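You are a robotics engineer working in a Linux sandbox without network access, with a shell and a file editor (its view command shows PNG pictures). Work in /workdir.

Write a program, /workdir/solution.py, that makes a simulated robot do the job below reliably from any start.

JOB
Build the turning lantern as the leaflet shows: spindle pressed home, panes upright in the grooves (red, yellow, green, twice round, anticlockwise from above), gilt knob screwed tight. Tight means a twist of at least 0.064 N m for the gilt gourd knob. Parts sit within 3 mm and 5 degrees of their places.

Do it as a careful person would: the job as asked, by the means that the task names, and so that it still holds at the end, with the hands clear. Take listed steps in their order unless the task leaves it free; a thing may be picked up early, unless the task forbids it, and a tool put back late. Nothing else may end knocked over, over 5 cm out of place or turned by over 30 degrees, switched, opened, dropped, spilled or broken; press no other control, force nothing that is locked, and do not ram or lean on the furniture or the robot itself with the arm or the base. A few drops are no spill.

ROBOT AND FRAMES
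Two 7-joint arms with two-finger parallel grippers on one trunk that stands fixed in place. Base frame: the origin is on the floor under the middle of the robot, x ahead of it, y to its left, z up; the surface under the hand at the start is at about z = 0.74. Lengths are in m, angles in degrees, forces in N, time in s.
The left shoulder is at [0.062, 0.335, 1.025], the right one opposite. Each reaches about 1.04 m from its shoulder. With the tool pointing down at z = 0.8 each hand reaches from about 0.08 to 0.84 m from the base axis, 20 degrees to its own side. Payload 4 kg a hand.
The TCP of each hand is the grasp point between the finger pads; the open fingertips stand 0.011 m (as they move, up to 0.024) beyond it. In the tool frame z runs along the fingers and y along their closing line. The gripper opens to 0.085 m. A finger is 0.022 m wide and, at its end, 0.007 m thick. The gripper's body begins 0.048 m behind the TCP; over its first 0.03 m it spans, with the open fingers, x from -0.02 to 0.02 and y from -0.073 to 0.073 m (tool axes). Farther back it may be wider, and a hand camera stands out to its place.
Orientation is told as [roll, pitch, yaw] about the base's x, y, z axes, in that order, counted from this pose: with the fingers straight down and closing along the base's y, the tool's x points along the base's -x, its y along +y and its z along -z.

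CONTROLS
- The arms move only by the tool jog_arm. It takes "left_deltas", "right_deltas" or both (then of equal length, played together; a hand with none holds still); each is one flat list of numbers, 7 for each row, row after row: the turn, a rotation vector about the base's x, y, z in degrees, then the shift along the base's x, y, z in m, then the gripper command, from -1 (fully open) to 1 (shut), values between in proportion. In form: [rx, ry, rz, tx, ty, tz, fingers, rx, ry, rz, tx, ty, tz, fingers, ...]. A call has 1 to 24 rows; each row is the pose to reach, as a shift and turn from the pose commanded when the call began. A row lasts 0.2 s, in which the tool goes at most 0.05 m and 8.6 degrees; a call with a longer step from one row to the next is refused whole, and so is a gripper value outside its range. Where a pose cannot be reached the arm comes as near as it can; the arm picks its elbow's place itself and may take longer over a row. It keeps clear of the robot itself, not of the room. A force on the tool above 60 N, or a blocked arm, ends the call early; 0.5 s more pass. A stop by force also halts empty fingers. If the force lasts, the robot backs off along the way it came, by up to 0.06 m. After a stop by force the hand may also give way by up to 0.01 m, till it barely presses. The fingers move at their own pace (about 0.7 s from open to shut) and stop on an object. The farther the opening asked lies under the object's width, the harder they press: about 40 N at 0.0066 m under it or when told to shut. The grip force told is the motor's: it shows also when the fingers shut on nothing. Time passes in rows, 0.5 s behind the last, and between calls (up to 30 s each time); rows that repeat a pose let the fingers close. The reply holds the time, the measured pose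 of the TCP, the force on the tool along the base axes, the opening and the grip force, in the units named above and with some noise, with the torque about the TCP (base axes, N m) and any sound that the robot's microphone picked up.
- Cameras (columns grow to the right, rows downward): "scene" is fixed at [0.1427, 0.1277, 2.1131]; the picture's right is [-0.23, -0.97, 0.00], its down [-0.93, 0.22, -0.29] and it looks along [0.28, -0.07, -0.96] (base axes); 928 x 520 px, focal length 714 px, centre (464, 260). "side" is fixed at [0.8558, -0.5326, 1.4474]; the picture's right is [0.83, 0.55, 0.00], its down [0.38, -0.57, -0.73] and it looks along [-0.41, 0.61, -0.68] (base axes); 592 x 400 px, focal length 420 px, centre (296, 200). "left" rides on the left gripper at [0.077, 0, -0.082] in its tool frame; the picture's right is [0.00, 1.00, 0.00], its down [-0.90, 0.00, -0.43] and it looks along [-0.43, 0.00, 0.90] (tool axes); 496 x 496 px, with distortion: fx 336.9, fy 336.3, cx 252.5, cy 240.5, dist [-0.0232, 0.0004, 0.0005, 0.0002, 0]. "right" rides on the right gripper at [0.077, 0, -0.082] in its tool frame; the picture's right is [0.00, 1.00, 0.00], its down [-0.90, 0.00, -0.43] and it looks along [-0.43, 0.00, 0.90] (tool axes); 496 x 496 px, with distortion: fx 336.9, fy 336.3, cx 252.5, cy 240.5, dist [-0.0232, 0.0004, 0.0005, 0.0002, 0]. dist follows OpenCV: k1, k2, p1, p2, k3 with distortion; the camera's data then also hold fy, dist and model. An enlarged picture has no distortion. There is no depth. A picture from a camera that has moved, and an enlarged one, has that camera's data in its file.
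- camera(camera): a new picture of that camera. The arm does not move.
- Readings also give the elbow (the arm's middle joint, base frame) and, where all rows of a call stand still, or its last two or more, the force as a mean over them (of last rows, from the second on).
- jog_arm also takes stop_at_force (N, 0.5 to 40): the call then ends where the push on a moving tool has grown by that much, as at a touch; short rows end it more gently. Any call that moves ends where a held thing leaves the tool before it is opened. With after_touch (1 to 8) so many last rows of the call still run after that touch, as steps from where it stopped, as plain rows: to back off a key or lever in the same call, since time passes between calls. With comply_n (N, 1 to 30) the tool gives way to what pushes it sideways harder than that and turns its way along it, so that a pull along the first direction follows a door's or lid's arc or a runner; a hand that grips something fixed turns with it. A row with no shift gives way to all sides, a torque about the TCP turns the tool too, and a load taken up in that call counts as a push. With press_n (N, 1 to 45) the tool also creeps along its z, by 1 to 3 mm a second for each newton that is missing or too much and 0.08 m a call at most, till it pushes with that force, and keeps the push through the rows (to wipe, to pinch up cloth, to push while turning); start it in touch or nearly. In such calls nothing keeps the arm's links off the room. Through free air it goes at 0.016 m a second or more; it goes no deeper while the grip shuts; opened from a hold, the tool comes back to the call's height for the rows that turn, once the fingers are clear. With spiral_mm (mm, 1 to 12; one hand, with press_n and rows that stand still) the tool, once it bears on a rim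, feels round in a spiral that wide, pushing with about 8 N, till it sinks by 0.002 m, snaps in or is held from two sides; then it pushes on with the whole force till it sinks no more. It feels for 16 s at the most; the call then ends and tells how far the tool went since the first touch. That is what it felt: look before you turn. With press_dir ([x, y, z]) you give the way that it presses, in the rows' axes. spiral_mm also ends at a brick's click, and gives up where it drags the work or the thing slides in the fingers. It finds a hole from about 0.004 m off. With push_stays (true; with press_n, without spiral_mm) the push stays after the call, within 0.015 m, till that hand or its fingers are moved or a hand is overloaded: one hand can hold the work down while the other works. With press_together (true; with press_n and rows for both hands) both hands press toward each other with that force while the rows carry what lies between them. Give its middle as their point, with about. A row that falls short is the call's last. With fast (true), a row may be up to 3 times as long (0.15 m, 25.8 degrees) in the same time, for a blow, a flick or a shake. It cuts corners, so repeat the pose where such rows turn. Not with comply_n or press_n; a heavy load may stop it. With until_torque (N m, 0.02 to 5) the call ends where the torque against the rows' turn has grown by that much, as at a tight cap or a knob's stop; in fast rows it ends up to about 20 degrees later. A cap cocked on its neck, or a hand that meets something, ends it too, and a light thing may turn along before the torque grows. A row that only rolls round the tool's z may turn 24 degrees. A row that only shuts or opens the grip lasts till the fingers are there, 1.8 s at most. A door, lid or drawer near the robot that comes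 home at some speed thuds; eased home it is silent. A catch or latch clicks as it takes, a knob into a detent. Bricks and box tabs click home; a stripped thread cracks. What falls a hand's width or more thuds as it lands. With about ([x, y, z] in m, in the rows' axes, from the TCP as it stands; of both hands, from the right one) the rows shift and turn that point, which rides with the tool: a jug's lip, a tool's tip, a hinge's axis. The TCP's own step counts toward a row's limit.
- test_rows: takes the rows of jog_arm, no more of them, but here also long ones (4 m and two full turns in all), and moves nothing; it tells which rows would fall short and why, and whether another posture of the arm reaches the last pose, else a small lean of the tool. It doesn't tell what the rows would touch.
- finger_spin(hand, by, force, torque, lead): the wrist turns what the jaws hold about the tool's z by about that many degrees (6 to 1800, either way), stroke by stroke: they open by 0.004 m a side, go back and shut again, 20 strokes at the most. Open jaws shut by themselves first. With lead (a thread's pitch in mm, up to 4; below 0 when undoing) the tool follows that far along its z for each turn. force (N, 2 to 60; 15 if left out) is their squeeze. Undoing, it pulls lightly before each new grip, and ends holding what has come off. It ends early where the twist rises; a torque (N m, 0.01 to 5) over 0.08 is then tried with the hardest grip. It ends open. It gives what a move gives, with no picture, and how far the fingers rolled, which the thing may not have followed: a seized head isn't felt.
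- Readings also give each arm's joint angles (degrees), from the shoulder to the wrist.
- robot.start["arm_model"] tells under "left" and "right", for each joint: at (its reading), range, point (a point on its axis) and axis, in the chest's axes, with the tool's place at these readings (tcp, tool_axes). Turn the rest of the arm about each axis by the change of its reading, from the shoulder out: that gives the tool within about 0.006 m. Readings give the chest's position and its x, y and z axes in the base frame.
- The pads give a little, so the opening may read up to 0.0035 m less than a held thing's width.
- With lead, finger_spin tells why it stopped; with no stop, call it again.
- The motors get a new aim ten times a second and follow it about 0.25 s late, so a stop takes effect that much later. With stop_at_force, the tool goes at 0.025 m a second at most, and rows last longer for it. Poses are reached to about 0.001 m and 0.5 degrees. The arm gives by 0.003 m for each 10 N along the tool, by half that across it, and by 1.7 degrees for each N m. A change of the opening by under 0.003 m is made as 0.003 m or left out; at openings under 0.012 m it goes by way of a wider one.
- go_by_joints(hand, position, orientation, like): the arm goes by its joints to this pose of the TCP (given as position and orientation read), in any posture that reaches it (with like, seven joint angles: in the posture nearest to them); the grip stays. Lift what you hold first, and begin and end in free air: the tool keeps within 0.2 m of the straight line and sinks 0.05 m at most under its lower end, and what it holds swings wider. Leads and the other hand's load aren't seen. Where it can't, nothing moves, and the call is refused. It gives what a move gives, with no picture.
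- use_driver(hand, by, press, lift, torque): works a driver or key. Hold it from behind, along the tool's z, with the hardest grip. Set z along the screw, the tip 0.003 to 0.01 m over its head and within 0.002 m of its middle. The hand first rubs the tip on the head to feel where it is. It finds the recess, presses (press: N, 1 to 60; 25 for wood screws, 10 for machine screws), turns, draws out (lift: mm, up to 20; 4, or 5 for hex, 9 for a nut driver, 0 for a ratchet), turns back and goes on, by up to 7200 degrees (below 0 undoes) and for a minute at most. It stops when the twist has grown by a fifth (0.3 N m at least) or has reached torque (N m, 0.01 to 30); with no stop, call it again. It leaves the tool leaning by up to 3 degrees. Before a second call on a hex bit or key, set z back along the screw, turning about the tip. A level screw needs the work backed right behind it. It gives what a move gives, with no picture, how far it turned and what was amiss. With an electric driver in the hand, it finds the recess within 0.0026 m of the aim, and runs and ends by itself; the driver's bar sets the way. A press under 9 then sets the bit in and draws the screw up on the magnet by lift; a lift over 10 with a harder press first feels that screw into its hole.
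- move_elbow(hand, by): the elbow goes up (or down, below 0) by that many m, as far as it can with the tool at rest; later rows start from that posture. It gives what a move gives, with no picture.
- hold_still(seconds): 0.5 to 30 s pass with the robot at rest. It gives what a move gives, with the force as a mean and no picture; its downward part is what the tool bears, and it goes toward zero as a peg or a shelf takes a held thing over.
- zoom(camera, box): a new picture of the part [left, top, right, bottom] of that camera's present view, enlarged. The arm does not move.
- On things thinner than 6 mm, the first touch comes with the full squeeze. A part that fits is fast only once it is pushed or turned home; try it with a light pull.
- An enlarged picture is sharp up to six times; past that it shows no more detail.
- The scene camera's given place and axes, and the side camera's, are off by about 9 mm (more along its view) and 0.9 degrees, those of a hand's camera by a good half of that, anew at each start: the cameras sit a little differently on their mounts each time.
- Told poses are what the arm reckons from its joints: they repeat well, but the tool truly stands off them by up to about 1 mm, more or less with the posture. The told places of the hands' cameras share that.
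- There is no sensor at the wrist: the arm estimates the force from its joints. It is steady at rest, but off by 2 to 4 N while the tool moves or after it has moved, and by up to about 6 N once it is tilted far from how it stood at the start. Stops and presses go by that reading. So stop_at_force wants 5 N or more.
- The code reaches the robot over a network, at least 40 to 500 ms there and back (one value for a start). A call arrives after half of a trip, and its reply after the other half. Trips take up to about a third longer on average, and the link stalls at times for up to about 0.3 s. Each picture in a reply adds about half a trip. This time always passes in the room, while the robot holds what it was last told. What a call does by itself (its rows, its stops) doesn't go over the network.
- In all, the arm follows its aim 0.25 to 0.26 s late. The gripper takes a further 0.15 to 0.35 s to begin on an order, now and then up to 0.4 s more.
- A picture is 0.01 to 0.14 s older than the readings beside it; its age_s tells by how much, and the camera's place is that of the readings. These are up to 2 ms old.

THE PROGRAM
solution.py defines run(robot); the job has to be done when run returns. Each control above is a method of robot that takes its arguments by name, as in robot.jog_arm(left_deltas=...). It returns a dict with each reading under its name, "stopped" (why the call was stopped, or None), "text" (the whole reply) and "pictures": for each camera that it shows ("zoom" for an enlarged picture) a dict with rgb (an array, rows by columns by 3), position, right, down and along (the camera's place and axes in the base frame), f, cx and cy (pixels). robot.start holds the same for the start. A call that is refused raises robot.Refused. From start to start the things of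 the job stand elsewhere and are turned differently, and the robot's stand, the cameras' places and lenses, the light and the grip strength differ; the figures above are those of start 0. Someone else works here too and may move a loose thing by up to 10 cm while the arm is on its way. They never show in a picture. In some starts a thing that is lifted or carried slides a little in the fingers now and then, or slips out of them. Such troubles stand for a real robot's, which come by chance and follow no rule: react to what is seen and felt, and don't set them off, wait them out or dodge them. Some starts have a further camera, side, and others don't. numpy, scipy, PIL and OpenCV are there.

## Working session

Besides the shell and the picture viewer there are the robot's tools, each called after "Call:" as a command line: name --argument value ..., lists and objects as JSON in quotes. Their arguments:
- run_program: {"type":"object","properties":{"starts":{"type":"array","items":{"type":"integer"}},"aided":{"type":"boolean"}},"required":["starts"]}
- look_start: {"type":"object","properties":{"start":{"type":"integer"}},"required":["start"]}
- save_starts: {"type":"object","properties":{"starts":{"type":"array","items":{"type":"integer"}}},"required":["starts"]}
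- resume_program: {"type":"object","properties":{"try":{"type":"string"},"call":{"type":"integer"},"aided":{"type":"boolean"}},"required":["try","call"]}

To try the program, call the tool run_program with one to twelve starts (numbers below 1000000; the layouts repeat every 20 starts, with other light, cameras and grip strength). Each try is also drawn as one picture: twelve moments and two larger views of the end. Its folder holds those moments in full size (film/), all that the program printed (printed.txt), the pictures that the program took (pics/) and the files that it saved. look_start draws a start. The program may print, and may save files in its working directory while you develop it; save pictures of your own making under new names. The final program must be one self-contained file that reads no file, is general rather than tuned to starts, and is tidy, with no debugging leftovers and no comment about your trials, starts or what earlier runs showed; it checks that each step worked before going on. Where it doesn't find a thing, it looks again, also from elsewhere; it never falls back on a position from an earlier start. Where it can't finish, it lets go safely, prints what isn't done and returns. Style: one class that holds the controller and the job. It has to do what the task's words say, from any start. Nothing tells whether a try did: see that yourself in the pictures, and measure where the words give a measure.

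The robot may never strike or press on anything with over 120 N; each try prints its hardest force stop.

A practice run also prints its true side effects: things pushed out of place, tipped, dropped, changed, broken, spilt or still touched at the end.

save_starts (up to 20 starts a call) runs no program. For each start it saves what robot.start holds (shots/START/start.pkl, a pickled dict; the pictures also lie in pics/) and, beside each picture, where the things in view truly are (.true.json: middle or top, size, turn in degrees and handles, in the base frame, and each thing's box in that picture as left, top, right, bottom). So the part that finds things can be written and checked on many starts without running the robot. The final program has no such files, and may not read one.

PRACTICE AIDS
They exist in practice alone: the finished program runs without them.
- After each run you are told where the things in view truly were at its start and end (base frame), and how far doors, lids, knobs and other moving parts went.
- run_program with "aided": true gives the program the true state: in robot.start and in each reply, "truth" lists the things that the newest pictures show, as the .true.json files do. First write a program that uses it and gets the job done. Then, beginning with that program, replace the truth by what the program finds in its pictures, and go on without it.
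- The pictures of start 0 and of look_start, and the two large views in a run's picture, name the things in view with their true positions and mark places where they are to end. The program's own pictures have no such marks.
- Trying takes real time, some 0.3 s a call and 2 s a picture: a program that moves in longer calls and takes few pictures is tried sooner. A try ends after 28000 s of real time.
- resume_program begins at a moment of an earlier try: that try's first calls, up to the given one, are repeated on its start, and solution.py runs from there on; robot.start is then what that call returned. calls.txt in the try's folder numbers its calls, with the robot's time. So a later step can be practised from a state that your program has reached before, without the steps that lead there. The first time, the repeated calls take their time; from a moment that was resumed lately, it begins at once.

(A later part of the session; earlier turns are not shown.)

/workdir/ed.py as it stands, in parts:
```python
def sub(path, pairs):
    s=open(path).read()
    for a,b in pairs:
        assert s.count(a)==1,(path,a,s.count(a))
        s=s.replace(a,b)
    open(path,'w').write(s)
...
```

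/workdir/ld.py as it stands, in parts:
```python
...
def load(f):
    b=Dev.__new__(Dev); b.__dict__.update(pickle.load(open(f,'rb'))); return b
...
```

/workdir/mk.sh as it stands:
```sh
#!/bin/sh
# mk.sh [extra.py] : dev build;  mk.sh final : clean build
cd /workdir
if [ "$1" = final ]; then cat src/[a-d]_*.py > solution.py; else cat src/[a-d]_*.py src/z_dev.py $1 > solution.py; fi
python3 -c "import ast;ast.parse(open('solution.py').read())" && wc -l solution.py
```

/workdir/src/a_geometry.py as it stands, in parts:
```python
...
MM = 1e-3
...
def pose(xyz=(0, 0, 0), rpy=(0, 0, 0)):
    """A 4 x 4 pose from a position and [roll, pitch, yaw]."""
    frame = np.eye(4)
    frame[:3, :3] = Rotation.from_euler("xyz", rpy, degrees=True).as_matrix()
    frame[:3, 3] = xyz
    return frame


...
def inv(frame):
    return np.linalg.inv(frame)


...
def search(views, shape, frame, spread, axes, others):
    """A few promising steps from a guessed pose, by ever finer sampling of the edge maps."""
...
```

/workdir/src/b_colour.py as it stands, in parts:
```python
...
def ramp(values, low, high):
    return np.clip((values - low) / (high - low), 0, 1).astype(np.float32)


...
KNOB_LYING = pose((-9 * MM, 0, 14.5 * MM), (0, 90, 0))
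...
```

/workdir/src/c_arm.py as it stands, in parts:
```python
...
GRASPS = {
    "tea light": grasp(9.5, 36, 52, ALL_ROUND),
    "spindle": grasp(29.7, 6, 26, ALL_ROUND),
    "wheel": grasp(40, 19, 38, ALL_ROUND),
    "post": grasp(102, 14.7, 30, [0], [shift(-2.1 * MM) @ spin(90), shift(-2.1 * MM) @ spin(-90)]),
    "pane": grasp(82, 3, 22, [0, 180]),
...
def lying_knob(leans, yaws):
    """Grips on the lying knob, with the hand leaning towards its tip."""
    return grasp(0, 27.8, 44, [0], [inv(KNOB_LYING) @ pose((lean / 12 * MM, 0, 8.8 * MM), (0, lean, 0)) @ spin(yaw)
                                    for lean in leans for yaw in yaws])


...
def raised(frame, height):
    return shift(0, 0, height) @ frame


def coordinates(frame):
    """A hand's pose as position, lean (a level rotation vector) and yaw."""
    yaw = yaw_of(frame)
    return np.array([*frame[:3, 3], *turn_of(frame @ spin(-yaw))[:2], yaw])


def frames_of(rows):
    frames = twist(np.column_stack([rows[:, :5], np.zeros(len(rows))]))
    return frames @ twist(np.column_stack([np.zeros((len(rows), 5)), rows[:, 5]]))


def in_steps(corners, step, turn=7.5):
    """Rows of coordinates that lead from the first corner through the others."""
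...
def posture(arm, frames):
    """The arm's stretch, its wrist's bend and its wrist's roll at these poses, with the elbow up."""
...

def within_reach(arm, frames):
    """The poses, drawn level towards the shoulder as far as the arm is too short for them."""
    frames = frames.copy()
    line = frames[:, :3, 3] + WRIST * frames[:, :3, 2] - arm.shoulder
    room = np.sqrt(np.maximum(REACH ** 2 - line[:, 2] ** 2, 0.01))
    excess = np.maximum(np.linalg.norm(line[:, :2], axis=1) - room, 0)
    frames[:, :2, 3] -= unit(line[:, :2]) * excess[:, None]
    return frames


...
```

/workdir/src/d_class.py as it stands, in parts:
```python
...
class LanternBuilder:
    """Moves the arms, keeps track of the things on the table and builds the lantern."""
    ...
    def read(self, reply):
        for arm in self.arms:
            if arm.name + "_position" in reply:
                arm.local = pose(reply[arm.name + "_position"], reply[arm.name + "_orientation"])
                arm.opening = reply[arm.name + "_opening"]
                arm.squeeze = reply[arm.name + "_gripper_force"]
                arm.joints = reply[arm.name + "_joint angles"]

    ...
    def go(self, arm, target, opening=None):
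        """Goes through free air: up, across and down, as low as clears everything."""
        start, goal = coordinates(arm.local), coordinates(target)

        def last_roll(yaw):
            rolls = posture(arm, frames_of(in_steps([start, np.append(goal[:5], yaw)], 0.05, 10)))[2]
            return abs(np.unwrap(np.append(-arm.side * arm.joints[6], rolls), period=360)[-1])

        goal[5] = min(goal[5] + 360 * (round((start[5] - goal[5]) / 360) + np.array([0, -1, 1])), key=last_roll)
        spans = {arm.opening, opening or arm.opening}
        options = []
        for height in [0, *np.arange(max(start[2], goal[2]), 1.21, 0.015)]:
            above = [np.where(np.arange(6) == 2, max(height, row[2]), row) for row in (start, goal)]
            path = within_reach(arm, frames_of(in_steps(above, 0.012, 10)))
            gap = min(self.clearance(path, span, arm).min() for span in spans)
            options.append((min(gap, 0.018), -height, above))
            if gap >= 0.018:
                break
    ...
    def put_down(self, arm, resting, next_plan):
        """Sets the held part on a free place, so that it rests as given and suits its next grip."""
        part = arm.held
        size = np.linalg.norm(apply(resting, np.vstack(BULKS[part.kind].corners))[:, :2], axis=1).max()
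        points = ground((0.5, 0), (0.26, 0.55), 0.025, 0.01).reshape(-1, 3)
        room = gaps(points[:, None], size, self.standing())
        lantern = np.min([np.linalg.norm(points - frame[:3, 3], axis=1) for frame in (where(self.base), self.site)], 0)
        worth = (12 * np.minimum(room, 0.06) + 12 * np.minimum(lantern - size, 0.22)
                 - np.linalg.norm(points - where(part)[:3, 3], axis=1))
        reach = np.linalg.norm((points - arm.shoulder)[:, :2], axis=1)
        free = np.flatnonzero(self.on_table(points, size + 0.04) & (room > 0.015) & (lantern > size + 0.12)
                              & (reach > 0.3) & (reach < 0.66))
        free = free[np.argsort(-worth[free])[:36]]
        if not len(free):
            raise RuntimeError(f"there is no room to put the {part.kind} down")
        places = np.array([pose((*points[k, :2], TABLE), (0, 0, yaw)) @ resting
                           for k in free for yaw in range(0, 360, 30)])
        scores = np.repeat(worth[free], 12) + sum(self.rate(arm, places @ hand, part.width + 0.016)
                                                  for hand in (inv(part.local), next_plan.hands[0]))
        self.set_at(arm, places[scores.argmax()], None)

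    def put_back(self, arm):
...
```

```bash
cd /workdir && tail -n 62 src/d_class.py; cat src/z_dev.py; cat endv.py; cat res.sh; cat lg.sh; ls runs | tail -15
```

```text
                   else 9 if self.best_rescue(part)[0] > -3 else -5)

    def install(self, kind):
        """Puts a part of this kind in its place, from wherever it is."""
        arm = next((arm for arm in self.arms if arm.held is not None), None)
        if arm is None:
            part = self.next_part(kind)
            if kind != "tea light" or self.choose(part)[0] < -3:
                self.make_room()
            if kind == "post" and self.knob.local is not None and apart(where(self.knob), self.site) < 0.21:
                self.put_aside(self.knob)
            arm = self.fetch(part)
        part = arm.held
        part.usual = True
        self.insert(arm, part)
        if part is not self.knob:
            self.rise(arm)
            self.check_seat(arm, part)

    def recover(self, keep=True):
        """Draws the hands back, and sets down what is not on its way to a seat within reach."""
        for arm in self.arms:
            if arm.held is not None and not (keep and arm.held.usual and self.overreach(where(self.base)[:3, 3]) < 0.008):
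                self.put_back(arm)
            elif arm.local[2, 3] < 1.0:
                self.rise(arm)

    def persist(self, step, *arguments):
        """Does a step; after a trouble it draws back and tries again from what it then finds."""
        for attempt in range(TRIES):
            try:
                if attempt:
                    self.recover()
                return step(*arguments)
            except TROUBLES:
                if attempt == TRIES - 1:
                    raise

    def build(self):
        """Does the job, or as much of it as can be done, and leaves the hands clear."""
        try:
            self.persist(self.prepare)
            self.assemble()
        except TROUBLES as trouble:
            left = [kind for kind in STEPS if any(part.seat is None for part in self.all(kind))]
            print(f"Stopped, as {trouble}. Not done: {', '.join(left + ['screwing the knob tight'])}.")
            with suppress(*TROUBLES):
                self.recover(keep=False)
        for arm in self.arms:
            with suppress(*TROUBLES):
                self.park(arm)

    def assemble(self):
        """Follows the leaflet's steps."""
        for kind in STEPS:
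            while any(part.seat is None for part in self.all(kind)):
                self.persist(self.install, kind)
        self.persist(self.tighten)


def run(robot):
    LanternBuilder(robot).build()


# ================================================================ DEV ONLY
import pickle, time, traceback, os, warnings
warnings.filterwarnings('ignore','Gimbal')
def show(T): return '['+' '.join(f'{v:.1f}' for v in T[:3,3]*1000)+'|'+' '.join(f'{v:.1f}' for v in Rotation.from_matrix(T[:3,:3]).as_euler('xyz',degrees=True))+']'
def draw(view,items):
    im=view.rgb[...,::-1].copy()
    for shape,frame,others in items:
        s=outline(view,shape,frame,others,250)
        if len(s[0])<3: continue
        m=matches(view,frame,s,2.0); px=project(view,apply(frame,s[0]))
        for p,w,o in zip(px,m.weight/s[2],m.offset):
            cv2.circle(im,(int(round(p[0]*16)),int(round(p[1]*16))),16,(0,255,0) if w>.4 and abs(o)<1.2 else (255,0,255),-1,cv2.LINE_AA,4)
    return im
class Dev(LanternBuilder):
    limit=900; n=0; nf=0; t=0; depth=0
    def log(s,*a): print(f'{s.n:4d} {s.t:6.1f}',*a)
    def call(s,control,**k):
        if s.n>s.limit: raise KeyError('dev limit')
        r=super().call(control,**k); s.n+=1; s.t=r.get('time_s',s.t)
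        if control in('zoom','camera'): return r
        arm=s.arms[0] if 'left_deltas' in k or k.get('hand')=='left' else s.arms[1]
        o={a:b for a,b in k.items() if 'deltas' not in a and a!='hand'}; rows=len(k.get(arm.name+'_deltas',[]))//7
        s.log(' ',control[:3],arm.name[0],rows,o if control!='go_by_joints' and o else '',show(arm.local),'w%.1f g%.0f'%(arm.opening*1000,arm.squeeze),'F',r[arm.name+'_wrist_force'],'j3 %d j7 %d'%(arm.joints[2],arm.joints[6]) if lean_of(arm.local)<10 else str([round(q) for q in arm.joints]),('STOP '+str(r['stopped'])[10:60]) if r['stopped'] else '')
        extra={a:b for a,b in r.items() if not a.startswith(('left','right','chest','stopped')) and a not in('text','stopped','time_s','pictures','truth')}
        if extra: s.log('    ',extra)
        return r
    def measure(s,views,thing,spread,guess=None,axes=None,whole=False):
        g0=where(thing) if guess is None else guess; t=time.process_time(); f=super().measure(views,thing,spread,guess,axes,whole); s.nf+=1
        shape=joined([(SHAPES[thing.kind],np.eye(4))]+[(SHAPES[q.kind],q.local) for q in s.inside(thing)]) if whole else None
        held=any(a.held is thing for a in s.arms)
        s.log('  fit#%d'%s.nf,thing.kind,'HELD '+show(inv(views[0].hand)@f.pose) if held else show(f.pose),'step',(f.step*(1e3,1e3,1e3,1,1,1)).round(1).tolist(),'sup %.2f n%d t%.1f'%(f.support,f.shown,time.process_time()-t))
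        near=[o for o in s.things if o is not thing and o.local is not None and (o.parent is None or o.parent.local is not None) and (shape is None or o.parent is not thing) and apart(where(o),f.pose)<.2]
        others=[(SHAPES[o.kind],where(o)) for o in near]
        for i,v in enumerate(views): cv2.imwrite(f'fit{s.nf:03d}{"abcdef"[i]}.jpg',draw(v,[(shape or SHAPES[thing.kind],f.pose,others)]))
        pickle.dump(Record(kind=thing.kind,guess=g0,spread=spread,axes=axes,result=f,held=held,inside=[(q.kind,q.local) for q in s.inside(thing)] if whole else [],others=[(o.kind,where(o)) for o in near],
            views=[Record(rgb=int(v.rgb.sum(dtype=np.int64)),frame=v.frame,f=v.f,centre=v.centre,hand=v.hand,tint=v.tint,opening=v.opening) for v in views]),open(f'fit{s.nf:03d}.pkl','wb'))
        return f
    def look(s,arm,*a,**k):
        v=super().look(arm,*a,**k); v.opening=arm.opening; return v
    def survey(s,*a,**k):
        super().survey(*a,**k); s.log('SURVEY',*[f'{t.kind} {show(where(t)) if t.local is not None else None};' for t in s.things if t.parent is None])
    def solve_mount(s,arm,shots):
        ok=super().solve_mount(arm,shots); s.log('MOUNT',arm.name,ok,show(inv(CAMERA)@arm.mount),show(s.base.local)); return ok
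    def check_seat(s,arm,part):
        super().check_seat(arm,part); s.log('SEATED',part.kind,part.seat)
    def install(s,kind):
        s.log('INSTALL',kind); s.save(); return super().install(kind)
    def persist(s,step,*a):
        def logged(*a):
            try: return step(*a)
            except TROUBLES as e:
                s.log('TROUBLE',e,'@',' < '.join(f.name for f in traceback.extract_tb(e.__traceback__)[:0:-1])); raise
        return super().persist(logged,*a)
    def recover(s,keep=True):
        try: return super().recover(keep)
        except TROUBLES as e: s.log('TROUBLE in recover',e); raise
    def assemble(s):
        super().assemble(); s.log('ALL-DONE')
    def build_rest(s):
        s.assemble()
        for arm in s.arms: s.park(arm)
    def complete(s,kind):
        while any(p.seat is None for p in s.all(kind)): s.persist(s.install,kind)
    drops=()
    def lift(s,arm):
        super().lift(arm)
        if s.drops and not getattr(arm.held,'dropped',0):
            arm.held.dropped=1
            if s.drops[0] is None: return s.drops.pop(0)
            dx,dy,dz,rx,ry=s.drops.pop(0); s.log('DEV DROP',arm.held.kind,dx,dy,dz,rx,ry)
            s.move(arm,raised(arm.local,dz*MM),shift(dx*MM,dy*MM,dz*MM)@arm.local@pose(rpy=(rx,ry,0)))
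            arm.grip=0.0; s.move(arm,raised(arm.local,0.05),step=0.012)
    def best_rescue(s,part):
        r=super().best_rescue(part)
        if r[1] is None: s.log('RESCUE none'); return r
        s.log('RESCUE %.2f'%r[0],r[1].name,'w%.1f'%(r[2].width*1e3),'usual' if r[2] is GRASPS[part.kind] else '',show(r[3]),'lean %.0f'%lean_of(where(part)@r[3])); return r
    def find_fallen(s,part,place):
        r=super().find_fallen(part,place); s.log('FALLEN',r,part.kind,part.colour,show(where(part)@MIDDLES[part.kind]) if r else place); s.save(); return r
    def identify(s,views,part,frame):
        s.log('COVER',show(frame@MIDDLES[part.kind])); return super().identify(views,part,frame)
    def save(s):
        robot,s.robot=s.robot,None; pickle.dump({k:v for k,v in s.__dict__.items()},open(f'state{s.n:04d}.pkl','wb')); s.robot=robot
def upgrade(b):
    b.read(b.robot.start)
    slots={'spindle':[SPINDLE_SLOT],'post':POST_SLOTS,'pane':PANE_SLOTS}
    for t in b.things:
        k=[i for i,o in enumerate(b.all(t.kind)) if o is t][0]
        d=dict(rack=b.all('pane rack' if t.kind=='pane' else 'post rack')[0] if t.kind in slots else None,slot=slots[t.kind][k] if t.kind in slots else None,colour=None,exact=t is b.base,fallen=False,last=getattr(t,'lost_at',None),home=None,width=None,usual=False)
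        for a,v in d.items(): t.__dict__.setdefault(a,v)
def run(robot):
    b=Dev(robot)
    try:
        DEV_MAIN(b)
    except Exception:
        traceback.print_exc(file=__import__('sys').stdout)
    print(' '*3000)
def DEV_MAIN(b): b.build()
_br=bead_redness
def bead_redness(*a):
    r=_br(*a); print('bead %.2f'%r); return r
_cv=cover
def cover(views,shape,seeds):
    r=_cv(views,shape,seeds); print('share %.2f'%r[1]); _cv.n=getattr(_cv,'n',0)+1
    pickle.dump([Record(**{k:x for k,x in v.__dict__.items() if k not in('cache','covers')}) for v in views],open(f'views{_cv.n}.pkl','wb'))
    cv2.imwrite(f'cover{_cv.n}.jpg',np.vstack([np.hstack([draw(v,[(shape,r[0],[])]) for v in views]),np.hstack([np.dstack([(v.evidence*127+128).astype(np.uint8)]*3) for v in views])]))
    return r
_bc=band_contrast
def band_contrast(*a):
    r=_bc(*a); print('band %.2f'%r); return r
import sys,cv2,numpy as np
ims=[]
for r in sys.argv[1:]:
    im=cv2.imread(f'runs/{r}/film.png'); ims.append(np.hstack([im[620:980,:640],im[620:980,760:1160]]))
rows=[np.hstack(ims[i:i+2]+[np.zeros_like(ims[0])]*(2-len(ims[i:i+2]))) for i in range(0,len(ims),2)]
cv2.imwrite('/tmp/m.png',np.vstack(rows))
#!/bin/sh
# res.sh RUN CALL 'python body using b' : dev build that resumes from a saved state
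cd /workdir
python3 - "$1" "$2" "${3:-b.build_rest()}" <<'P'
import sys,base64,zlib,glob
run,call,body=sys.argv[1:4]
d=glob.glob(f'runs/{run}*')[0]
blob=base64.b85encode(zlib.compress(open(f'{d}/state{int(call):04d}.pkl','rb').read())).decode()
open('x_res.py','w').write(f'''
def DEV_MAIN(b):
    import base64,zlib
    robot=b.robot; b.__dict__.update(pickle.loads(zlib.decompress(base64.b85decode({blob!r})))); b.robot=robot; upgrade(b)
'''+''.join('    '+l+'\n' for l in body.split('\n')))
P
./mk.sh x_res.py
#!/bin/sh
# lg.sh RUNDIR-suffix FROM TO : log lines for calls FROM..TO
awk -v a=$2 -v b=$3 '{ if ($1 ~ /^[0-9]+$/) n=$1; if (n>=a && n<=b && NF) print }' runs/$1/printed.txt | cut -c1-${4:-190}
032_start43
033_start43
034_start43
035_start51
035_start53
035_start54
035_start55
035_start56
035_start57
035_start58
035_start59
035_start60
035_start61
035_start62
035_start63
```

```bash
cd /workdir && ./lg.sh 035_start60 108 150 230; python3 endv.py 035_start51 035_start53 035_start54 035_start55 035_start56 035_start57
```

```text
 108  253.2   fit#49 base [482.9 8.5 740.0|0.0 0.0 117.1] step [1.2, -1.6, -0.0, 0.0, -0.0, -0.1] sup 0.76 n500 t0.4
 109  253.2   fit#50 wheel HELD [-0.0 -0.1 -64.1|-0.6 -0.1 -120.0] step [0.5, -0.3, -0.0, 0.2, 0.6, -0.0] sup 0.72 n1000 t0.5
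 109  253.2   fit#51 wheel HELD [-0.0 -0.0 -64.1|-0.6 -0.1 -120.0] step [0.6, -0.3, 8.3, 0.3, 0.6, 0.0] sup 0.73 n1000 t0.4
 110  256.9   jog r 4  [482.0 7.4 882.6|-0.2 -0.1 102.1] w19.6 g23 F [0.7, -0.8, 1.0] j3 -15 j7 -125 
 111  260.1   jog r 12 {'stop_at_force': 7} [483.2 8.7 864.7|-0.2 -0.2 102.1] w19.6 g23 F [1.3, -1.5, 3.3] j3 -15 j7 -125 
 112  261.6   jog r 2  [482.9 8.8 863.9|0.2 -0.4 102.1] w31.2 g0 F [0.9, -0.8, 1.4] j3 -15 j7 -125 
 113  262.8   jog r 2  [483.4 8.8 909.4|0.1 -0.5 102.1] w31.2 g0 F [1.2, 0.1, 1.4] j3 -15 j7 -124 
 114  262.8   fit#52 wheel [483.2 9.1 800.8|-0.4 -0.1 -17.9] step [0.1, 0.7, 0.8, -0.4, -0.1, 0.0] sup 0.78 n500 t0.4
 114  262.8 SEATED wheel 0
 114  262.8 INSTALL post
 115  265.6   jog r 6  [351.0 -78.1 899.9|-0.1 0.2 103.1] w84.8 g0 F [0.3, -1.1, 1.4] j3 -18 j7 -127 
 116  265.6   fit#53 knob [361.8 -67.8 754.5|179.0 90.0 0.0] step [-1.0, 1.2, 0.0, 0.0, 0.0, 1.0] sup 0.58 n486 t0.4
 116  265.6   fit#54 knob [358.2 -69.0 758.3|180.0 66.3 -7.7] step [1.5, 1.2, 0.0, 0.0, 0.0, -7.7] sup 0.23 n488 t0.3
 116  265.6   fit#55 knob [353.2 -66.9 740.0|0.0 0.0 0.0] step [4.2, 1.1, 0.0, 0.0, 0.0, 0.0] sup 0.23 n500 t0.2
 116  265.6   fit#56 knob [353.1 -68.1 740.0|0.0 0.0 0.0] step [2.1, -0.6, 0.0, 0.0, 0.0, 0.0] sup 0.22 n500 t0.2
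 117  270.6   jog r 11  [460.3 -400.3 1099.9|0.2 -0.1 90.0] w84.8 g0 F [0.0, 1.1, 0.2] j3 -1 j7 -80 
 118  275.8   jog l 22  [384.9 113.7 918.4|-9.2 2.3 105.4] w44.8 g0 F [-0.6, 0.5, 0.1] j3 -44 j7 8 
 119  279.8   jog l 16  [337.5 -68.2 802.1|0.1 -14.9 1.1] w44.8 g0 F [-0.9, -0.2, 0.3] [33, 50, -50, 104, 66, 56, 62] 
 120  279.8   fit#57 knob [360.9 -69.4 754.5|-179.6 90.0 0.0] step [1.0, 1.4, 0.0, 0.0, 0.0, -1.4] sup 0.64 n429 t0.4
 120  279.8   fit#58 knob [360.9 -69.4 754.5|-179.6 90.0 0.0] step [6.6, 1.3, 0.0, 0.0, 0.0, 11.6] sup 0.65 n430 t0.3
 120  279.8   fit#59 knob [361.1 -70.4 758.3|180.0 66.3 -6.0] step [5.4, 1.2, 0.0, 0.0, 0.0, 6.0] sup 0.29 n410 t0.3
 120  279.8   fit#60 knob [350.8 -69.2 740.0|0.0 0.0 0.0] step [0.5, -0.5, -0.0, -0.0, -0.0, -0.0] sup 0.22 n421 t0.1
 121  282.9   jog l 2  [337.3 -68.7 797.4|0.1 -14.9 -0.3] w44.8 g0 F [-0.7, 0.0, -0.5] [33, 50, -49, 105, 68, 55, 62] 
 122  285.0   jog l 7 {'stop_at_force': 9} [344.7 -69.0 772.1|0.1 -14.9 -0.3] w44.8 g0 F [-0.4, 0.0, 1.1] [34, 53, -47, 105, 70, 53, 61] 
 123  287.1   jog l 2  [344.6 -68.9 772.1|-0.1 -15.3 -0.3] w28.0 g29 F [-0.7, 0.1, 1.3] [34, 53, -47, 105, 71, 53, 60] 
 124  288.9   jog l 5  [344.7 -69.2 796.7|-0.2 -15.3 -0.3] w28.0 g28 F [-0.1, -0.6, -1.9] [33, 50, -49, 104, 68, 55, 63] 
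 125  294.7   jog l 22  [456.1 163.8 952.9|22.7 -18.4 -96.1] w28.0 g28 F [-0.5, -0.5, -0.6] [-26, 84, -129, 123, 87, 102, 175] 
 125  294.7 TROUBLE jog_arm was refused: row 1 steps farther than a row can; nothing moved @ call < call < follow < go < travel < set_at < put_down < put_aside < install < install
 126  298.8   jog l 15  [344.0 -69.2 810.1|-0.0 -15.4 -0.6] w28.0 g29 F [1.0, 0.0, 1.5] [22, 78, -90, 104, 91, 96, 56] 
 127  303.8   jog l 21 {'stop_at_force': 7} [344.8 -69.8 772.1|0.2 -15.0 -0.2] w28.0 g28 F [-0.5, 0.7, 1.7] [22, 82, -87, 104, 95, 94, 54] 
 128  305.3   jog l 2  [344.7 -69.7 771.2|-0.3 -14.8 -0.1] w40.0 g0 F [-0.4, 0.8, -0.2] [22, 82, -87, 104, 95, 94, 54] 
 129  306.5   jog l 2  [333.0 -69.9 815.2|0.0 -14.7 -0.2] w40.0 g0 F [0.2, 0.9, -1.1] [23, 78, -91, 104, 90, 97, 54] 
 129  306.5 INSTALL post
 130  311.7   jog l 22  [514.7 158.3 941.9|-3.2 2.6 129.5] w30.0 g0 F [-0.7, -1.0, -0.8] j3 -86 j7 -19 
 131  314.6   jog l 11  [582.7 245.4 927.3|0.0 -0.2 179.7] w30.0 g0 F [0.4, 0.5, 0.3] j3 -76 j7 -48 
 132  314.6   fit#61 post [583.1 243.2 746.0|0.1 -0.2 -90.0] step [0.5, -0.5, 0.0, 0.1, -0.2, 0.2] sup 0.85 n500 t0.5
 133  316.7   jog l 2  [582.9 245.2 920.7|0.2 0.2 179.8] w30.0 g0 F [-0.3, 0.7, -0.2] j3 -76 j7 -48 
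 134  319.6   jog l 11 {'stop_at_force': 9} [583.2 245.5 871.9|0.1 0.1 -179.8] w30.0 g0 F [-0.5, 0.6, 0.9] j3 -73 j7 -51 
 135  321.2   jog l 2  [583.2 245.5 872.0|0.1 0.1 -179.8] w14.8 g24 F [-0.7, 0.7, 1.0] j3 -73 j7 -51 
 136  323.0   jog l 5  [583.0 244.8 896.1|0.1 0.1 -179.8] w14.8 g24 F [0.2, 0.2, -1.1] j3 -75 j7 -50 
 137  327.6   jog l 19  [479.3 -64.3 948.2|-0.3 -0.1 177.1] w14.8 g24 F [0.2, 0.1, -0.6] j3 -71 j7 -71 
 138  331.2   jog l 14 {'stop_at_force': 7} [479.3 -64.4 917.5|-0.3 -0.1 177.1] w14.8 g23 F [0.2, -0.1, 0.9] j3 -69 j7 -72 
 139  331.2   fit#62 base [482.2 7.6 740.0|0.0 0.0 117.2] step [-0.5, 1.1, 0.0, 0.0, -0.0, 0.1] sup 0.78 n500 t0.4
 140  331.2   fit#63 post HELD [0.5 2.1 -125.9|0.2 -0.0 90.8] step [0.9, -0.0, 0.3, 0.0, 0.2, 0.8] sup 0.79 n1000 t0.3
 140  331.2   fit#64 post HELD [0.6 2.1 -125.9|0.1 -0.0 90.9] step [1.0, -0.0, 21.9, 0.0, 0.1, 0.9] sup 0.80 n996 t0.3
 141  334.2   jog l 2  [480.3 -64.9 908.4|0.2 -0.3 176.6] w14.8 g24 F [0.1, -0.4, -0.6] j3 -69 j7 -72 
 142  337.9   jog l 15 {'stop_at_force': 7} [479.2 -64.9 881.9|0.2 -0.3 176.6] w14.8 g23 F [-0.8, -0.3, 1.9] j3 -68 j7 -74 
 143  339.7   jog l 2  [479.1 -65.0 880.6|0.2 -0.3 176.6] w26.5 g0 F [-0.9, -0.5, 0.5] j3 -68 j7 -74 
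 144  340.9   jog l 2  [479.3 -65.3 926.3|0.2 -0.2 176.5] w26.5 g0 F [-1.0, 0.7, 0.4] j3 -70 j7 -72 
 145  340.9   fit#65 post [478.2 -67.7 755.9|0.2 -0.2 -92.7] step [0.3, -0.2, -0.1, 0.2, -0.2, -0.1] sup 0.85 n500 t0.4
 145  340.9 SEATED post 2
 145  340.9 INSTALL post
 146  345.5   jog l 15  [583.0 300.7 926.7|0.2 0.1 179.8] w30.4 g0 F [-0.3, 0.1, -0.3] j3 -77 j7 -42 
 147  345.5   fit#66 post [583.4 298.1 746.0|0.1 -0.2 -89.9] step [0.2, 0.0, 0.0, 0.1, -0.2, 0.3] sup 0.83 n500 t0.4
 148  347.6   jog l 2  [583.7 300.4 921.5|0.2 0.1 179.8] w30.4 g0 F [-0.4, 0.6, 1.3] j3 -77 j7 -43 
 149  350.5   jog l 11 {'stop_at_force': 9} [583.5 300.3 871.9|0.0 -0.1 -179.9] w30.4 g0 F [-0.1, -0.2, 1.4] j3 -74 j7 -45 
 150  352.6   jog l 2  [583.5 300.2 872.0|-0.4 0.1 -179.9] w14.8 g23 F [-0.7, -0.6, 1.0] j3 -74 j7 -46 
```

View /tmp/m.png

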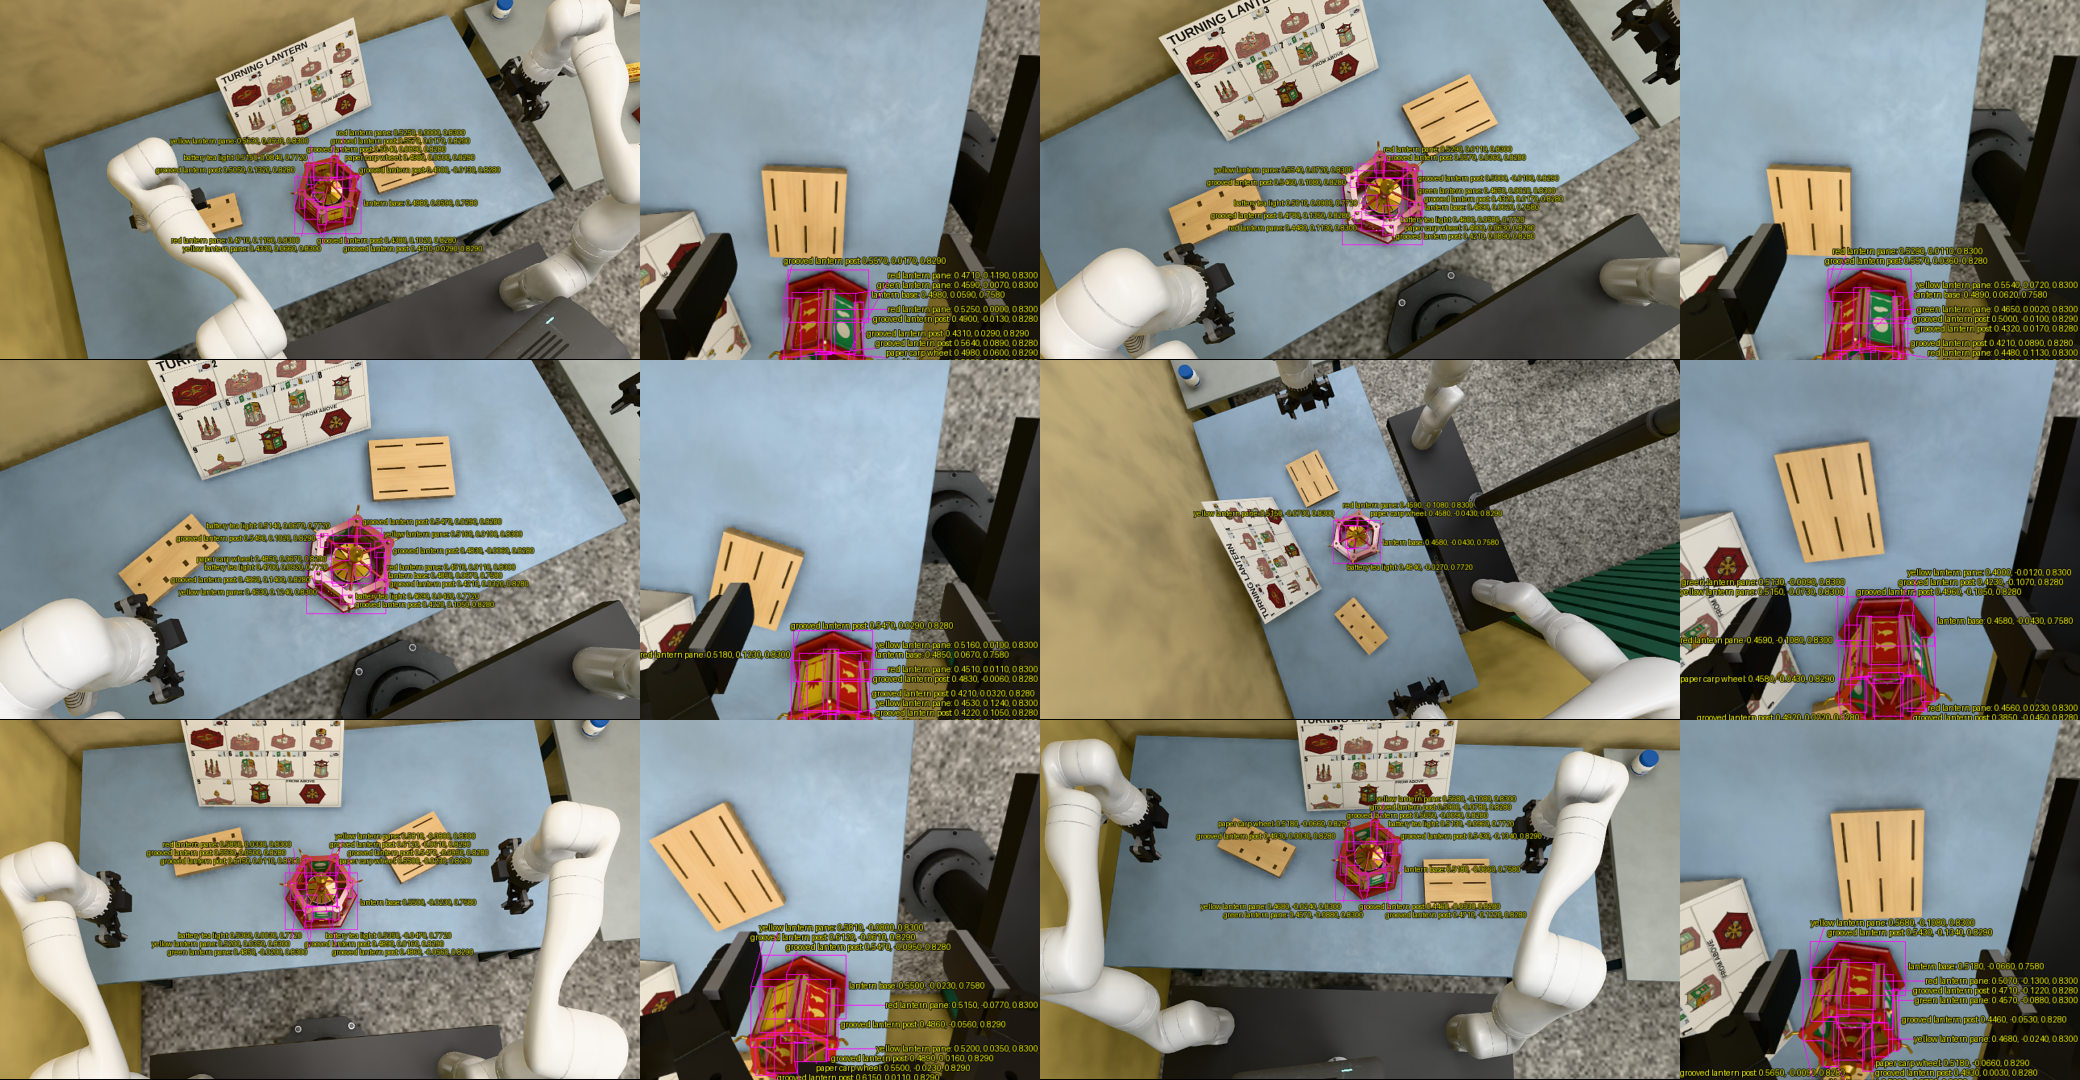

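```bash
cd /workdir && cat > t_j3.py <<'E'
import re,glob,numpy as np,sys
exec(open('src/a_geometry.py').read()); exec(open('src/b_colour.py').read()); exec(open('src/c_arm.py').read())
for d in sorted(glob.glob('runs/035_*')+glob.glob('runs/025_*')):
    rows=[]
    for l in open(d+'/printed.txt'):
        m=re.search(r'^\s*(\d+) .* jog ([lr]) .*?\[([-\d. ]+)\|([-\d. ]+)\].*?(?:j3 (-?\d+) j7 (-?\d+)|\] \[(-?\d+), (-?\d+), (-?\d+), (-?\d+), (-?\d+), (-?\d+), (-?\d+)\])',l)
        if not m: continue
        side=1 if m[2]=='l' else -1
        T=pose(np.array(m[3].split(),float)/1000,np.array(m[4].split(),float))
        j3,j7=(int(m[5]),int(m[6])) if m[5] else (int(m[9]),int(m[13]))
        s,b,r=posture(Record(shoulder=np.array([.062,.335*side,1.025])),T[None])
        rows.append((int(m[1]),j3,j7,(r[0]+side*j7+180)%360-180,b[0]))
    a=np.array(rows); k=np.abs(a[:,2]).argmax()
    print(d[5:],len(a),'j3 range',a[:,1].min(),a[:,1].max(),'n>60:',(np.abs(a[:,1])>60).sum(),'max|j7|',a[k,[0,1,2,3]].round(),'model err p50/p99',np.percentile(np.abs(a[:,3]),[50,99]).round())
E
python3 t_j3.py
```

```text
025_start40 84 j3 range -65.0 -6.0 n>60: 1 max|j7| [ 109.  -17. -134.   -9.] model err p50/p99 [10. 30.]
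025_start41 270 j3 range -56.0 27.0 n>60: 0 max|j7| [206. -31. 156. -10.] model err p50/p99 [ 6. 29.]
025_start42 273 j3 range -62.0 29.0 n>60: 5 max|j7| [192. -60. 146. -27.] model err p50/p99 [ 8. 34.]
025_start43 271 j3 range -62.0 37.0 n>60: 2 max|j7| [ 191.   36. -150.   15.] model err p50/p99 [ 6. 34.]
025_start44 272 j3 range -77.0 29.0 n>60: 12 max|j7| [ 378.   25. -160.  -12.] model err p50/p99 [14. 54.]
025_start45 265 j3 range -73.0 28.0 n>60: 6 max|j7| [ 240.  -17. -142.    9.] model err p50/p99 [ 5. 43.]
025_start46 260 j3 range -75.0 22.0 n>60: 19 max|j7| [ 209.  -14. -142.    8.] model err p50/p99 [13. 41.]
025_start47 259 j3 range -84.0 40.0 n>60: 16 max|j7| [ 318.  -37. -150.   22.] model err p50/p99 [15. 45.]
025_start48 252 j3 range -65.0 33.0 n>60: 13 max|j7| [ 187.    4. -165.    3.] model err p50/p99 [14. 41.]
025_start49 264 j3 range -60.0 35.0 n>60: 0 max|j7| [ 186.    3. -136.    2.] model err p50/p99 [ 7. 30.]
025_start50 270 j3 range -63.0 27.0 n>60: 5 max|j7| [ 195.    1. -143.    2.] model err p50/p99 [ 8. 34.]
025_start52 265 j3 range -72.0 36.0 n>60: 9 max|j7| [ 208.   -7. -159.   -3.] model err p50/p99 [12. 37.]
035_start51 278 j3 range -77.0 22.0 n>60: 13 max|j7| [ 215.   10. -158.    6.] model err p50/p99 [14. 44.]
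035_start53 291 j3 range -61.0 30.0 n>60: 1 max|j7| [ 220.   11. -147.    7.] model err p50/p99 [ 8. 33.]
035_start54 312 j3 range -64.0 52.0 n>60: 4 max|j7| [ 222.    6. -140.    4.] model err p50/p99 [ 6. 37.]
035_start55 278 j3 range -72.0 46.0 n>60: 43 max|j7| [  51.  -13. -138.   19.] model err p50/p99 [17. 44.]
035_start56 307 j3 range -68.0 29.0 n>60: 6 max|j7| [ 234.   25. -140.   10.] model err p50/p99 [ 4. 42.]
035_start57 283 j3 range -74.0 35.0 n>60: 6 max|j7| [ 202.    9. -155.    6.] model err p50/p99 [15. 37.]
035_start58 293 j3 range -71.0 38.0 n>60: 17 max|j7| [ 220.    0. -158.    1.] model err p50/p99 [13. 39.]
035_start59 295 j3 range -68.0 29.0 n>60: 10 max|j7| [   6.   -8. -155.    2.] model err p50/p99 [ 9. 41.]
035_start60 312 j3 range -129.0 24.0 n>60: 86 max|j7| [ 125. -129.  175. -113.] model err p50/p99 [22. 70.]
035_start61 296 j3 range -54.0 27.0 n>60: 0 max|j7| [223. -31. 155. -11.] model err p50/p99 [ 6. 28.]
035_start62 294 j3 range -64.0 29.0 n>60: 14 max|j7| [218. -64. 145. -28.] model err p50/p99 [ 9. 44.]
035_start63 290 j3 range -61.0 37.0 n>60: 2 max|j7| [ 201.   37. -150.   16.] model err p50/p99 [ 7. 33.]
```

```bash
cd /workdir && cat > t_pd.py <<'E'
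import pickle,sys
for f in 'a_geometry b_colour c_arm d_class'.split(): exec(open(f'src/{f}.py').read())
def show(T): return '['+' '.join(f'{v:.1f}' for v in T[:3,3]*1000)+'|'+' '.join(f'{v:.1f}' for v in Rotation.from_matrix(T[:3,:3]).as_euler('xyz',degrees=True))+']'
b=LanternBuilder.__new__(LanternBuilder); b.__dict__.update(pickle.load(open('runs/035_start60/state0114.pkl','rb')))
arm=b.arms[0]; k=b.knob
k.local=pose((.3609,-.0694,.7545),(-179.6,90,0))
hand=pose((.3446,-.0689,.7721),(-.1,-15.3,-.3))
k.local=inv(hand)@k.local; k.parent=arm; arm.held=k; k.width=.028; arm.local=raised(hand,.024); arm.joints=[33,50,-49,104,68,55,63]; arm.opening=.028
def set_at(arm,place,parent):
    t=place@inv(k.local); print('target',show(t))
    s,g=coordinates(arm.local),coordinates(t)
    for d in (0,-360,360):
        gg=g.copy(); gg[5]+=d
        st,be,ro=posture(arm,frames_of(in_steps([s,gg],.05,10)))
        print(gg[5].round(),'bend',be.round().astype(int).tolist(),'roll',np.unwrap(ro,period=360).round().astype(int).tolist())
b.set_at=set_at
for resting,nxt in ((pose((0,0,3*MM),(0,15,0)),GRASPS['knob']),(np.eye(4),GRASPS['knob']),(KNOB_LYING,lying_knob([30],[180]))):
    b.put_down(arm,resting,nxt)
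E
python3 t_pd.py 2>&1 | grep -v Gimbal
```

```text
target [633.3 535.9 763.3|0.1 59.7 120.2]
120.0 bend [21, 10, -5, -12, -20, -26, 30, 35, 40, 46, 53, 60, 68, 77] roll [-82, -61, 21, 79, 96, 108, 121, 135, 150, 165, 179, 193, 208, 222]
-240.0 bend [25, 19, 14, 8, 5, -7, -11, -16, -20, -23, -26, 29, 32, 34, 37, 40, 43, 47, 50, 54, 58, 63, 67, 72, 77] roll [-102, -109, -113, -109, -76, -33, -23, -26, -33, -40, -48, -55, -62, -69, -75, -81, -87, -93, -99, -106, -112, -119, -125, -132, -138]
480.0 bend [28, 25, 22, 19, 16, 13, 10, 8, 6, 5, -6, -7, -9, -12, -14, -16, -18, -20, -22, -24, -26, 27, 29, 30, 31, 32, 34, 35, 36, 38, 39, 41, 43, 44, 46, 48, 50, 52, 54, 56, 58, 60, 63, 65, 67, 70, 72, 75, 77] roll [-84, -73, -62, -51, -39, -25, -10, 10, 37, 76, 117, 146, 166, 182, 196, 208, 219, 230, 241, 252, 263, 274, 284, 296, 307, 318, 330, 341, 353, 364, 376, 388, 399, 411, 422, 434, 445, 457, 468, 479, 491, 502, 513, 525, 536, 548, 559, 571, 582]
target [605.9 515.0 756.3|0.3 74.7 120.4]
120.0 bend [19, 8, -11, -21, -31, -38, 43, 46, 51, 56, 63, 70, 78, 87] roll [-79, -38, 52, 79, 89, 98, 108, 121, 136, 151, 166, 181, 196, 212]
-240.0 bend [24, 18, 11, 7, -9, -14, -21, -27, -32, -36, -39, 42, 44, 46, 48, 51, 53, 57, 60, 64, 68, 73, 77, 82, 87] roll [-101, -105, -101, -74, -32, -21, -23, -31, -40, -50, -59, -68, -76, -83, -89, -95, -101, -107, -113, -119, -125, -131, -137, -142, -148]
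480.0 bend [28, 24, 21, 17, 14, 11, 8, 7, -7, -9, -12, -15, -18, -21, -25, -27, -30, -33, -35, -37, -38, -40, -41, 42, 43, 44, 45, 46, 48, 49, 50, 51, 53, 54, 56, 58, 60, 62, 64, 66, 68, 70, 73, 75, 77, 80, 82, 84, 87] roll [-83, -72, -59, -46, -31, -12, 13, 48, 87, 117, 139, 156, 169, 181, 192, 203, 213, 223, 232, 242, 252, 262, 272, 283, 293, 304, 316, 327, 338, 350, 362, 373, 385, 397, 408, 420, 432, 443, 455, 467, 478, 490, 501, 513, 525, 536, 548, 560, 572]
target [346.5 -196.7 772.1|-0.1 -15.3 -149.9]
-150.0 bend [32, 33, 34, 35, 36, 38, 39, 41, 43, 45, 47, 49, 51, 53, 55, 57] roll [-108, -122, -135, -149, -162, -174, -186, -198, -210, -222, -233, -244, -255, -265, -276, -286]
-510.0 bend [32, 32, 32, 32, 32, 33, 33, 33, 34, 34, 34, 35, 35, 35, 36, 36, 37, 37, 38, 38, 39, 39, 40, 40, 41, 41, 42, 42, 43, 43, 44, 44, 45, 46, 46, 47, 47, 48, 49, 49, 50, 50, 51, 52, 52, 53, 54, 54, 55, 56, 56, 57] roll [-106, -117, -128, -139, -150, -161, -173, -184, -195, -206, -217, -228, -239, -250, -260, -271, -282, -293, -304, -314, -325, -336, -347, -357, -368, -378, -389, -399, -410, -420, -431, -441, -452, -462, -473, -483, -493, -504, -514, -524, -534, -545, -555, -565, -575, -585, -596, -606, -616, -626, -636, -646]
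210.0 bend [32, 32, 33, 34, 35, 36, 37, 38, 39, 40, 41, 42, 44, 45, 46, 48, 49, 51, 52, 54, 55, 57] roll [-88, -82, -75, -69, -62, -55, -48, -41, -34, -26, -18, -11, -3, 5, 14, 22, 30, 39, 47, 56, 65, 74]
```

```bash
cd /workdir && cat ed.py && cp -r src /tmp/src_035 && python3 - <<'E'
from ed import *
sub(C,[('''def within_reach(arm, frames):''','''def way_to(arm, target):
    """A pose's coordinates, turned the way round that winds the wrist up least, and its least bend on that way."""
    start, goal = coordinates(arm.local), coordinates(target)
    ways = []
    for turns in (0, -1, 1):
        end = np.append(goal[:5], goal[5] + 360 * (round((start[5] - goal[5]) / 360) + turns))
        _, bends, rolls = posture(arm, frames_of(in_steps([start, end], 0.05, 10)))
        ways.append((abs(np.unwrap(np.append(-arm.side * arm.joints[6], rolls), period=360)[-1]), end, bends.min()))
    return min(ways, key=lambda way: way[0])[1:]


def within_reach(arm, frames):''')])
sub(D,[('''        start, goal = coordinates(arm.local), coordinates(target)

        def last_roll(yaw):
            rolls = posture(arm, frames_of(in_steps([start, np.append(goal[:5], yaw)], 0.05, 10)))[2]
            return abs(np.unwrap(np.append(-arm.side * arm.joints[6], rolls), period=360)[-1])

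        goal[5] = min(goal[5] + 360 * (round((start[5] - goal[5]) / 360) + np.array([0, -1, 1])), key=last_roll)
''','''        start, goal = coordinates(arm.local), way_to(arm, target)[0]
'''),
('''        self.set_at(arm, places[scores.argmax()], None)
''','''        best = np.argsort(-scores)[:80]
        bends = np.array([way_to(arm, place @ inv(part.local))[1] for place in places[best]])
        self.set_at(arm, places[best[np.argmax(scores[best] - 3 * ramp(bends, 22, 5))]], None)
''')])
E
python3 t_pd.py 2>&1 | grep -v Gimbal | cut -c1-220
```

```text
def sub(path, pairs):
    s=open(path).read()
    for a,b in pairs:
        assert s.count(a)==1,(path,a,s.count(a))
        s=s.replace(a,b)
    open(path,'w').write(s)
def swap(path,start,end,new):
    s=open(path).read(); assert s.count(start)==1,(start,s.count(start))
    a=s.index(start); b=s.index(end,a) if end else len(s)
    open(path,'w').write(s[:a]+new+s[b:])
A,B,C,D,Z=('src/'+n for n in('a_geometry.py','b_colour.py','c_arm.py','d_class.py','z_dev.py'))
target [658.9 113.7 763.3|0.1 59.7 -119.8]
-120.0 bend [35, 39, 43, 47, 51, 54, 58, 61, 64, 68, 71, 74, 77, 81] roll [-104, -113, -122, -131, -141, -150, -159, -168, -178, -188, -197, -207, -218, -228]
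-480.0 bend [33, 34, 35, 36, 37, 38, 39, 40, 42, 43, 44, 45, 46, 47, 48, 49, 50, 51, 52, 53, 54, 55, 56, 57, 58, 59, 60, 61, 62, 63, 64, 65, 66, 67, 68, 69, 69, 70, 71, 72, 73, 74, 75, 76, 77, 78, 79, 80, 81] roll [-104,
240.0 bend [34, 36, 38, 40, 42, 45, 47, 49, 51, 53, 55, 57, 58, 60, 62, 64, 66, 68, 70, 72, 73, 75, 77, 79, 81] roll [-85, -76, -67, -58, -48, -39, -30, -21, -11, -2, 7, 16, 26, 35, 44, 53, 62, 71, 80, 89, 98, 106, 115, 
target [330.0 -215.9 756.3|0.3 74.7 30.4]
30.0 bend [31, 34, 40, 47, 55, 63, 72, 80, 88, 97] roll [-112, -127, -138, -144, -148, -148, -147, -145, -141, -134]
-330.0 bend [31, 31, 31, 31, 32, 33, 34, 36, 37, 39, 41, 43, 45, 47, 49, 52, 54, 56, 59, 61, 63, 66, 68, 70, 73, 75, 78, 80, 82, 85, 87, 90, 92, 94, 97] roll [-110, -125, -140, -155, -170, -185, -199, -213, -227, -240, -
390.0 bend [31, 31, 31, 31, 32, 32, 33, 34, 35, 37, 38, 39, 41, 43, 45, 46, 48, 50, 52, 54, 56, 58, 60, 62, 64, 66, 68, 70, 72, 74, 76, 78, 80, 83, 85, 87, 89, 91, 93, 95, 97] roll [-90, -85, -81, -76, -72, -67, -62, -56
target [346.5 -196.7 772.1|-0.1 -15.3 -149.9]
-150.0 bend [32, 33, 34, 35, 36, 38, 39, 41, 43, 45, 47, 49, 51, 53, 55, 57] roll [-108, -122, -135, -149, -162, -174, -186, -198, -210, -222, -233, -244, -255, -265, -276, -286]
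-510.0 bend [32, 32, 32, 32, 32, 33, 33, 33, 34, 34, 34, 35, 35, 35, 36, 36, 37, 37, 38, 38, 39, 39, 40, 40, 41, 41, 42, 42, 43, 43, 44, 44, 45, 46, 46, 47, 47, 48, 49, 49, 50, 50, 51, 52, 52, 53, 54, 54, 55, 56, 56, 57]
210.0 bend [32, 32, 33, 34, 35, 36, 37, 38, 39, 40, 41, 42, 44, 45, 46, 48, 49, 51, 52, 54, 55, 57] roll [-88, -82, -75, -69, -62, -55, -48, -41, -34, -26, -18, -11, -3, 5, 14, 22, 30, 39, 47, 56, 65, 74]
```

```bash
cd /workdir && ./res.sh 035_start60 114
```

```text
2148 solution.py
```

Call:
resume_program --try "035_start60" --call 114

```text
start 60: the program ran to its end; ended at 1032 s after 280 calls; force stops 0; side effects: none; picture: runs/036_start60/film.png
truly, at the start (base frame, m): lantern base middle [0.482, 0.007, 0.758], turned -93.0 degrees; battery tea light middle [0.292, -0.008, 0.757], turned -157.0 degrees; battery tea light middle [0.408, 0.17, 0.757], turned 96.0 degrees; battery tea light middle [0.311, 0.118, 0.757], turned 123.0 degrees; paper carp wheel middle [0.397, -0.214, 0.768], turned 144.0 degrees; grooved lantern post middle [0.583, 0.356, 0.818], turned -90.0 degrees; grooved lantern post middle [0.583, 0.301, 0.818], turned -90.0 degrees; grooved lantern post middle [0.583, 0.246, 0.818], turned -90.0 degrees; grooved lantern post middle [0.643, 0.356, 0.818], turned -90.0 degrees; grooved lantern post middle [0.643, 0.301, 0.818], turned -90.0 degrees; grooved lantern post middle [0.643, 0.246, 0.818], turned -90.0 degrees; red lantern pane middle [0.52, -0.246, 0.798], turned -68.0 degrees; yellow lantern pane middle [0.557, -0.335, 0.798], turned -68.0 degrees; green lantern pane middle [0.571, -0.225, 0.798], turned -68.0 degrees; red lantern pane middle [0.607, -0.314, 0.798], turned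 -68.0 degrees; yellow lantern pane middle [0.622, -0.204, 0.798], turned -68.0 degrees
truly, at the end (base frame, m): lantern base middle [0.483, 0.009, 0.758], turned -93.0 degrees; battery tea light middle [0.47, 0.035, 0.772], turned 169.0 degrees; battery tea light middle [0.467, -0.016, 0.772], turned 93.0 degrees; battery tea light middle [0.513, 0.007, 0.772], turned 44.0 degrees; paper carp wheel middle [0.483, 0.009, 0.829], turned 126.0 degrees; grooved lantern post middle [0.544, -0.031, 0.829], turned -33.0 degrees; grooved lantern post middle [0.418, -0.024, 0.828], turned -154.0 degrees; grooved lantern post middle [0.478, -0.064, 0.828], turned -94.0 degrees; grooved lantern post middle [0.487, 0.082, 0.828], turned 87.0 degrees; grooved lantern post middle [0.548, 0.041, 0.828], turned 27.0 degrees; grooved lantern post middle [0.422, 0.049, 0.829], turned 147.0 degrees; red lantern pane middle [0.548, 0.005, 0.83], turned -94.0 degrees; yellow lantern pane middle [0.519, 0.063, 0.83], turned -34.0 degrees; green lantern pane middle [0.511, -0.05, 0.83], turned 26.0 degrees; red lantern pane middle [0.418, 0.012, 0.83], turned 86.0 degrees; yellow lantern pane middle [0.447, -0.046, 0.83], turned -34.0 degrees
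```

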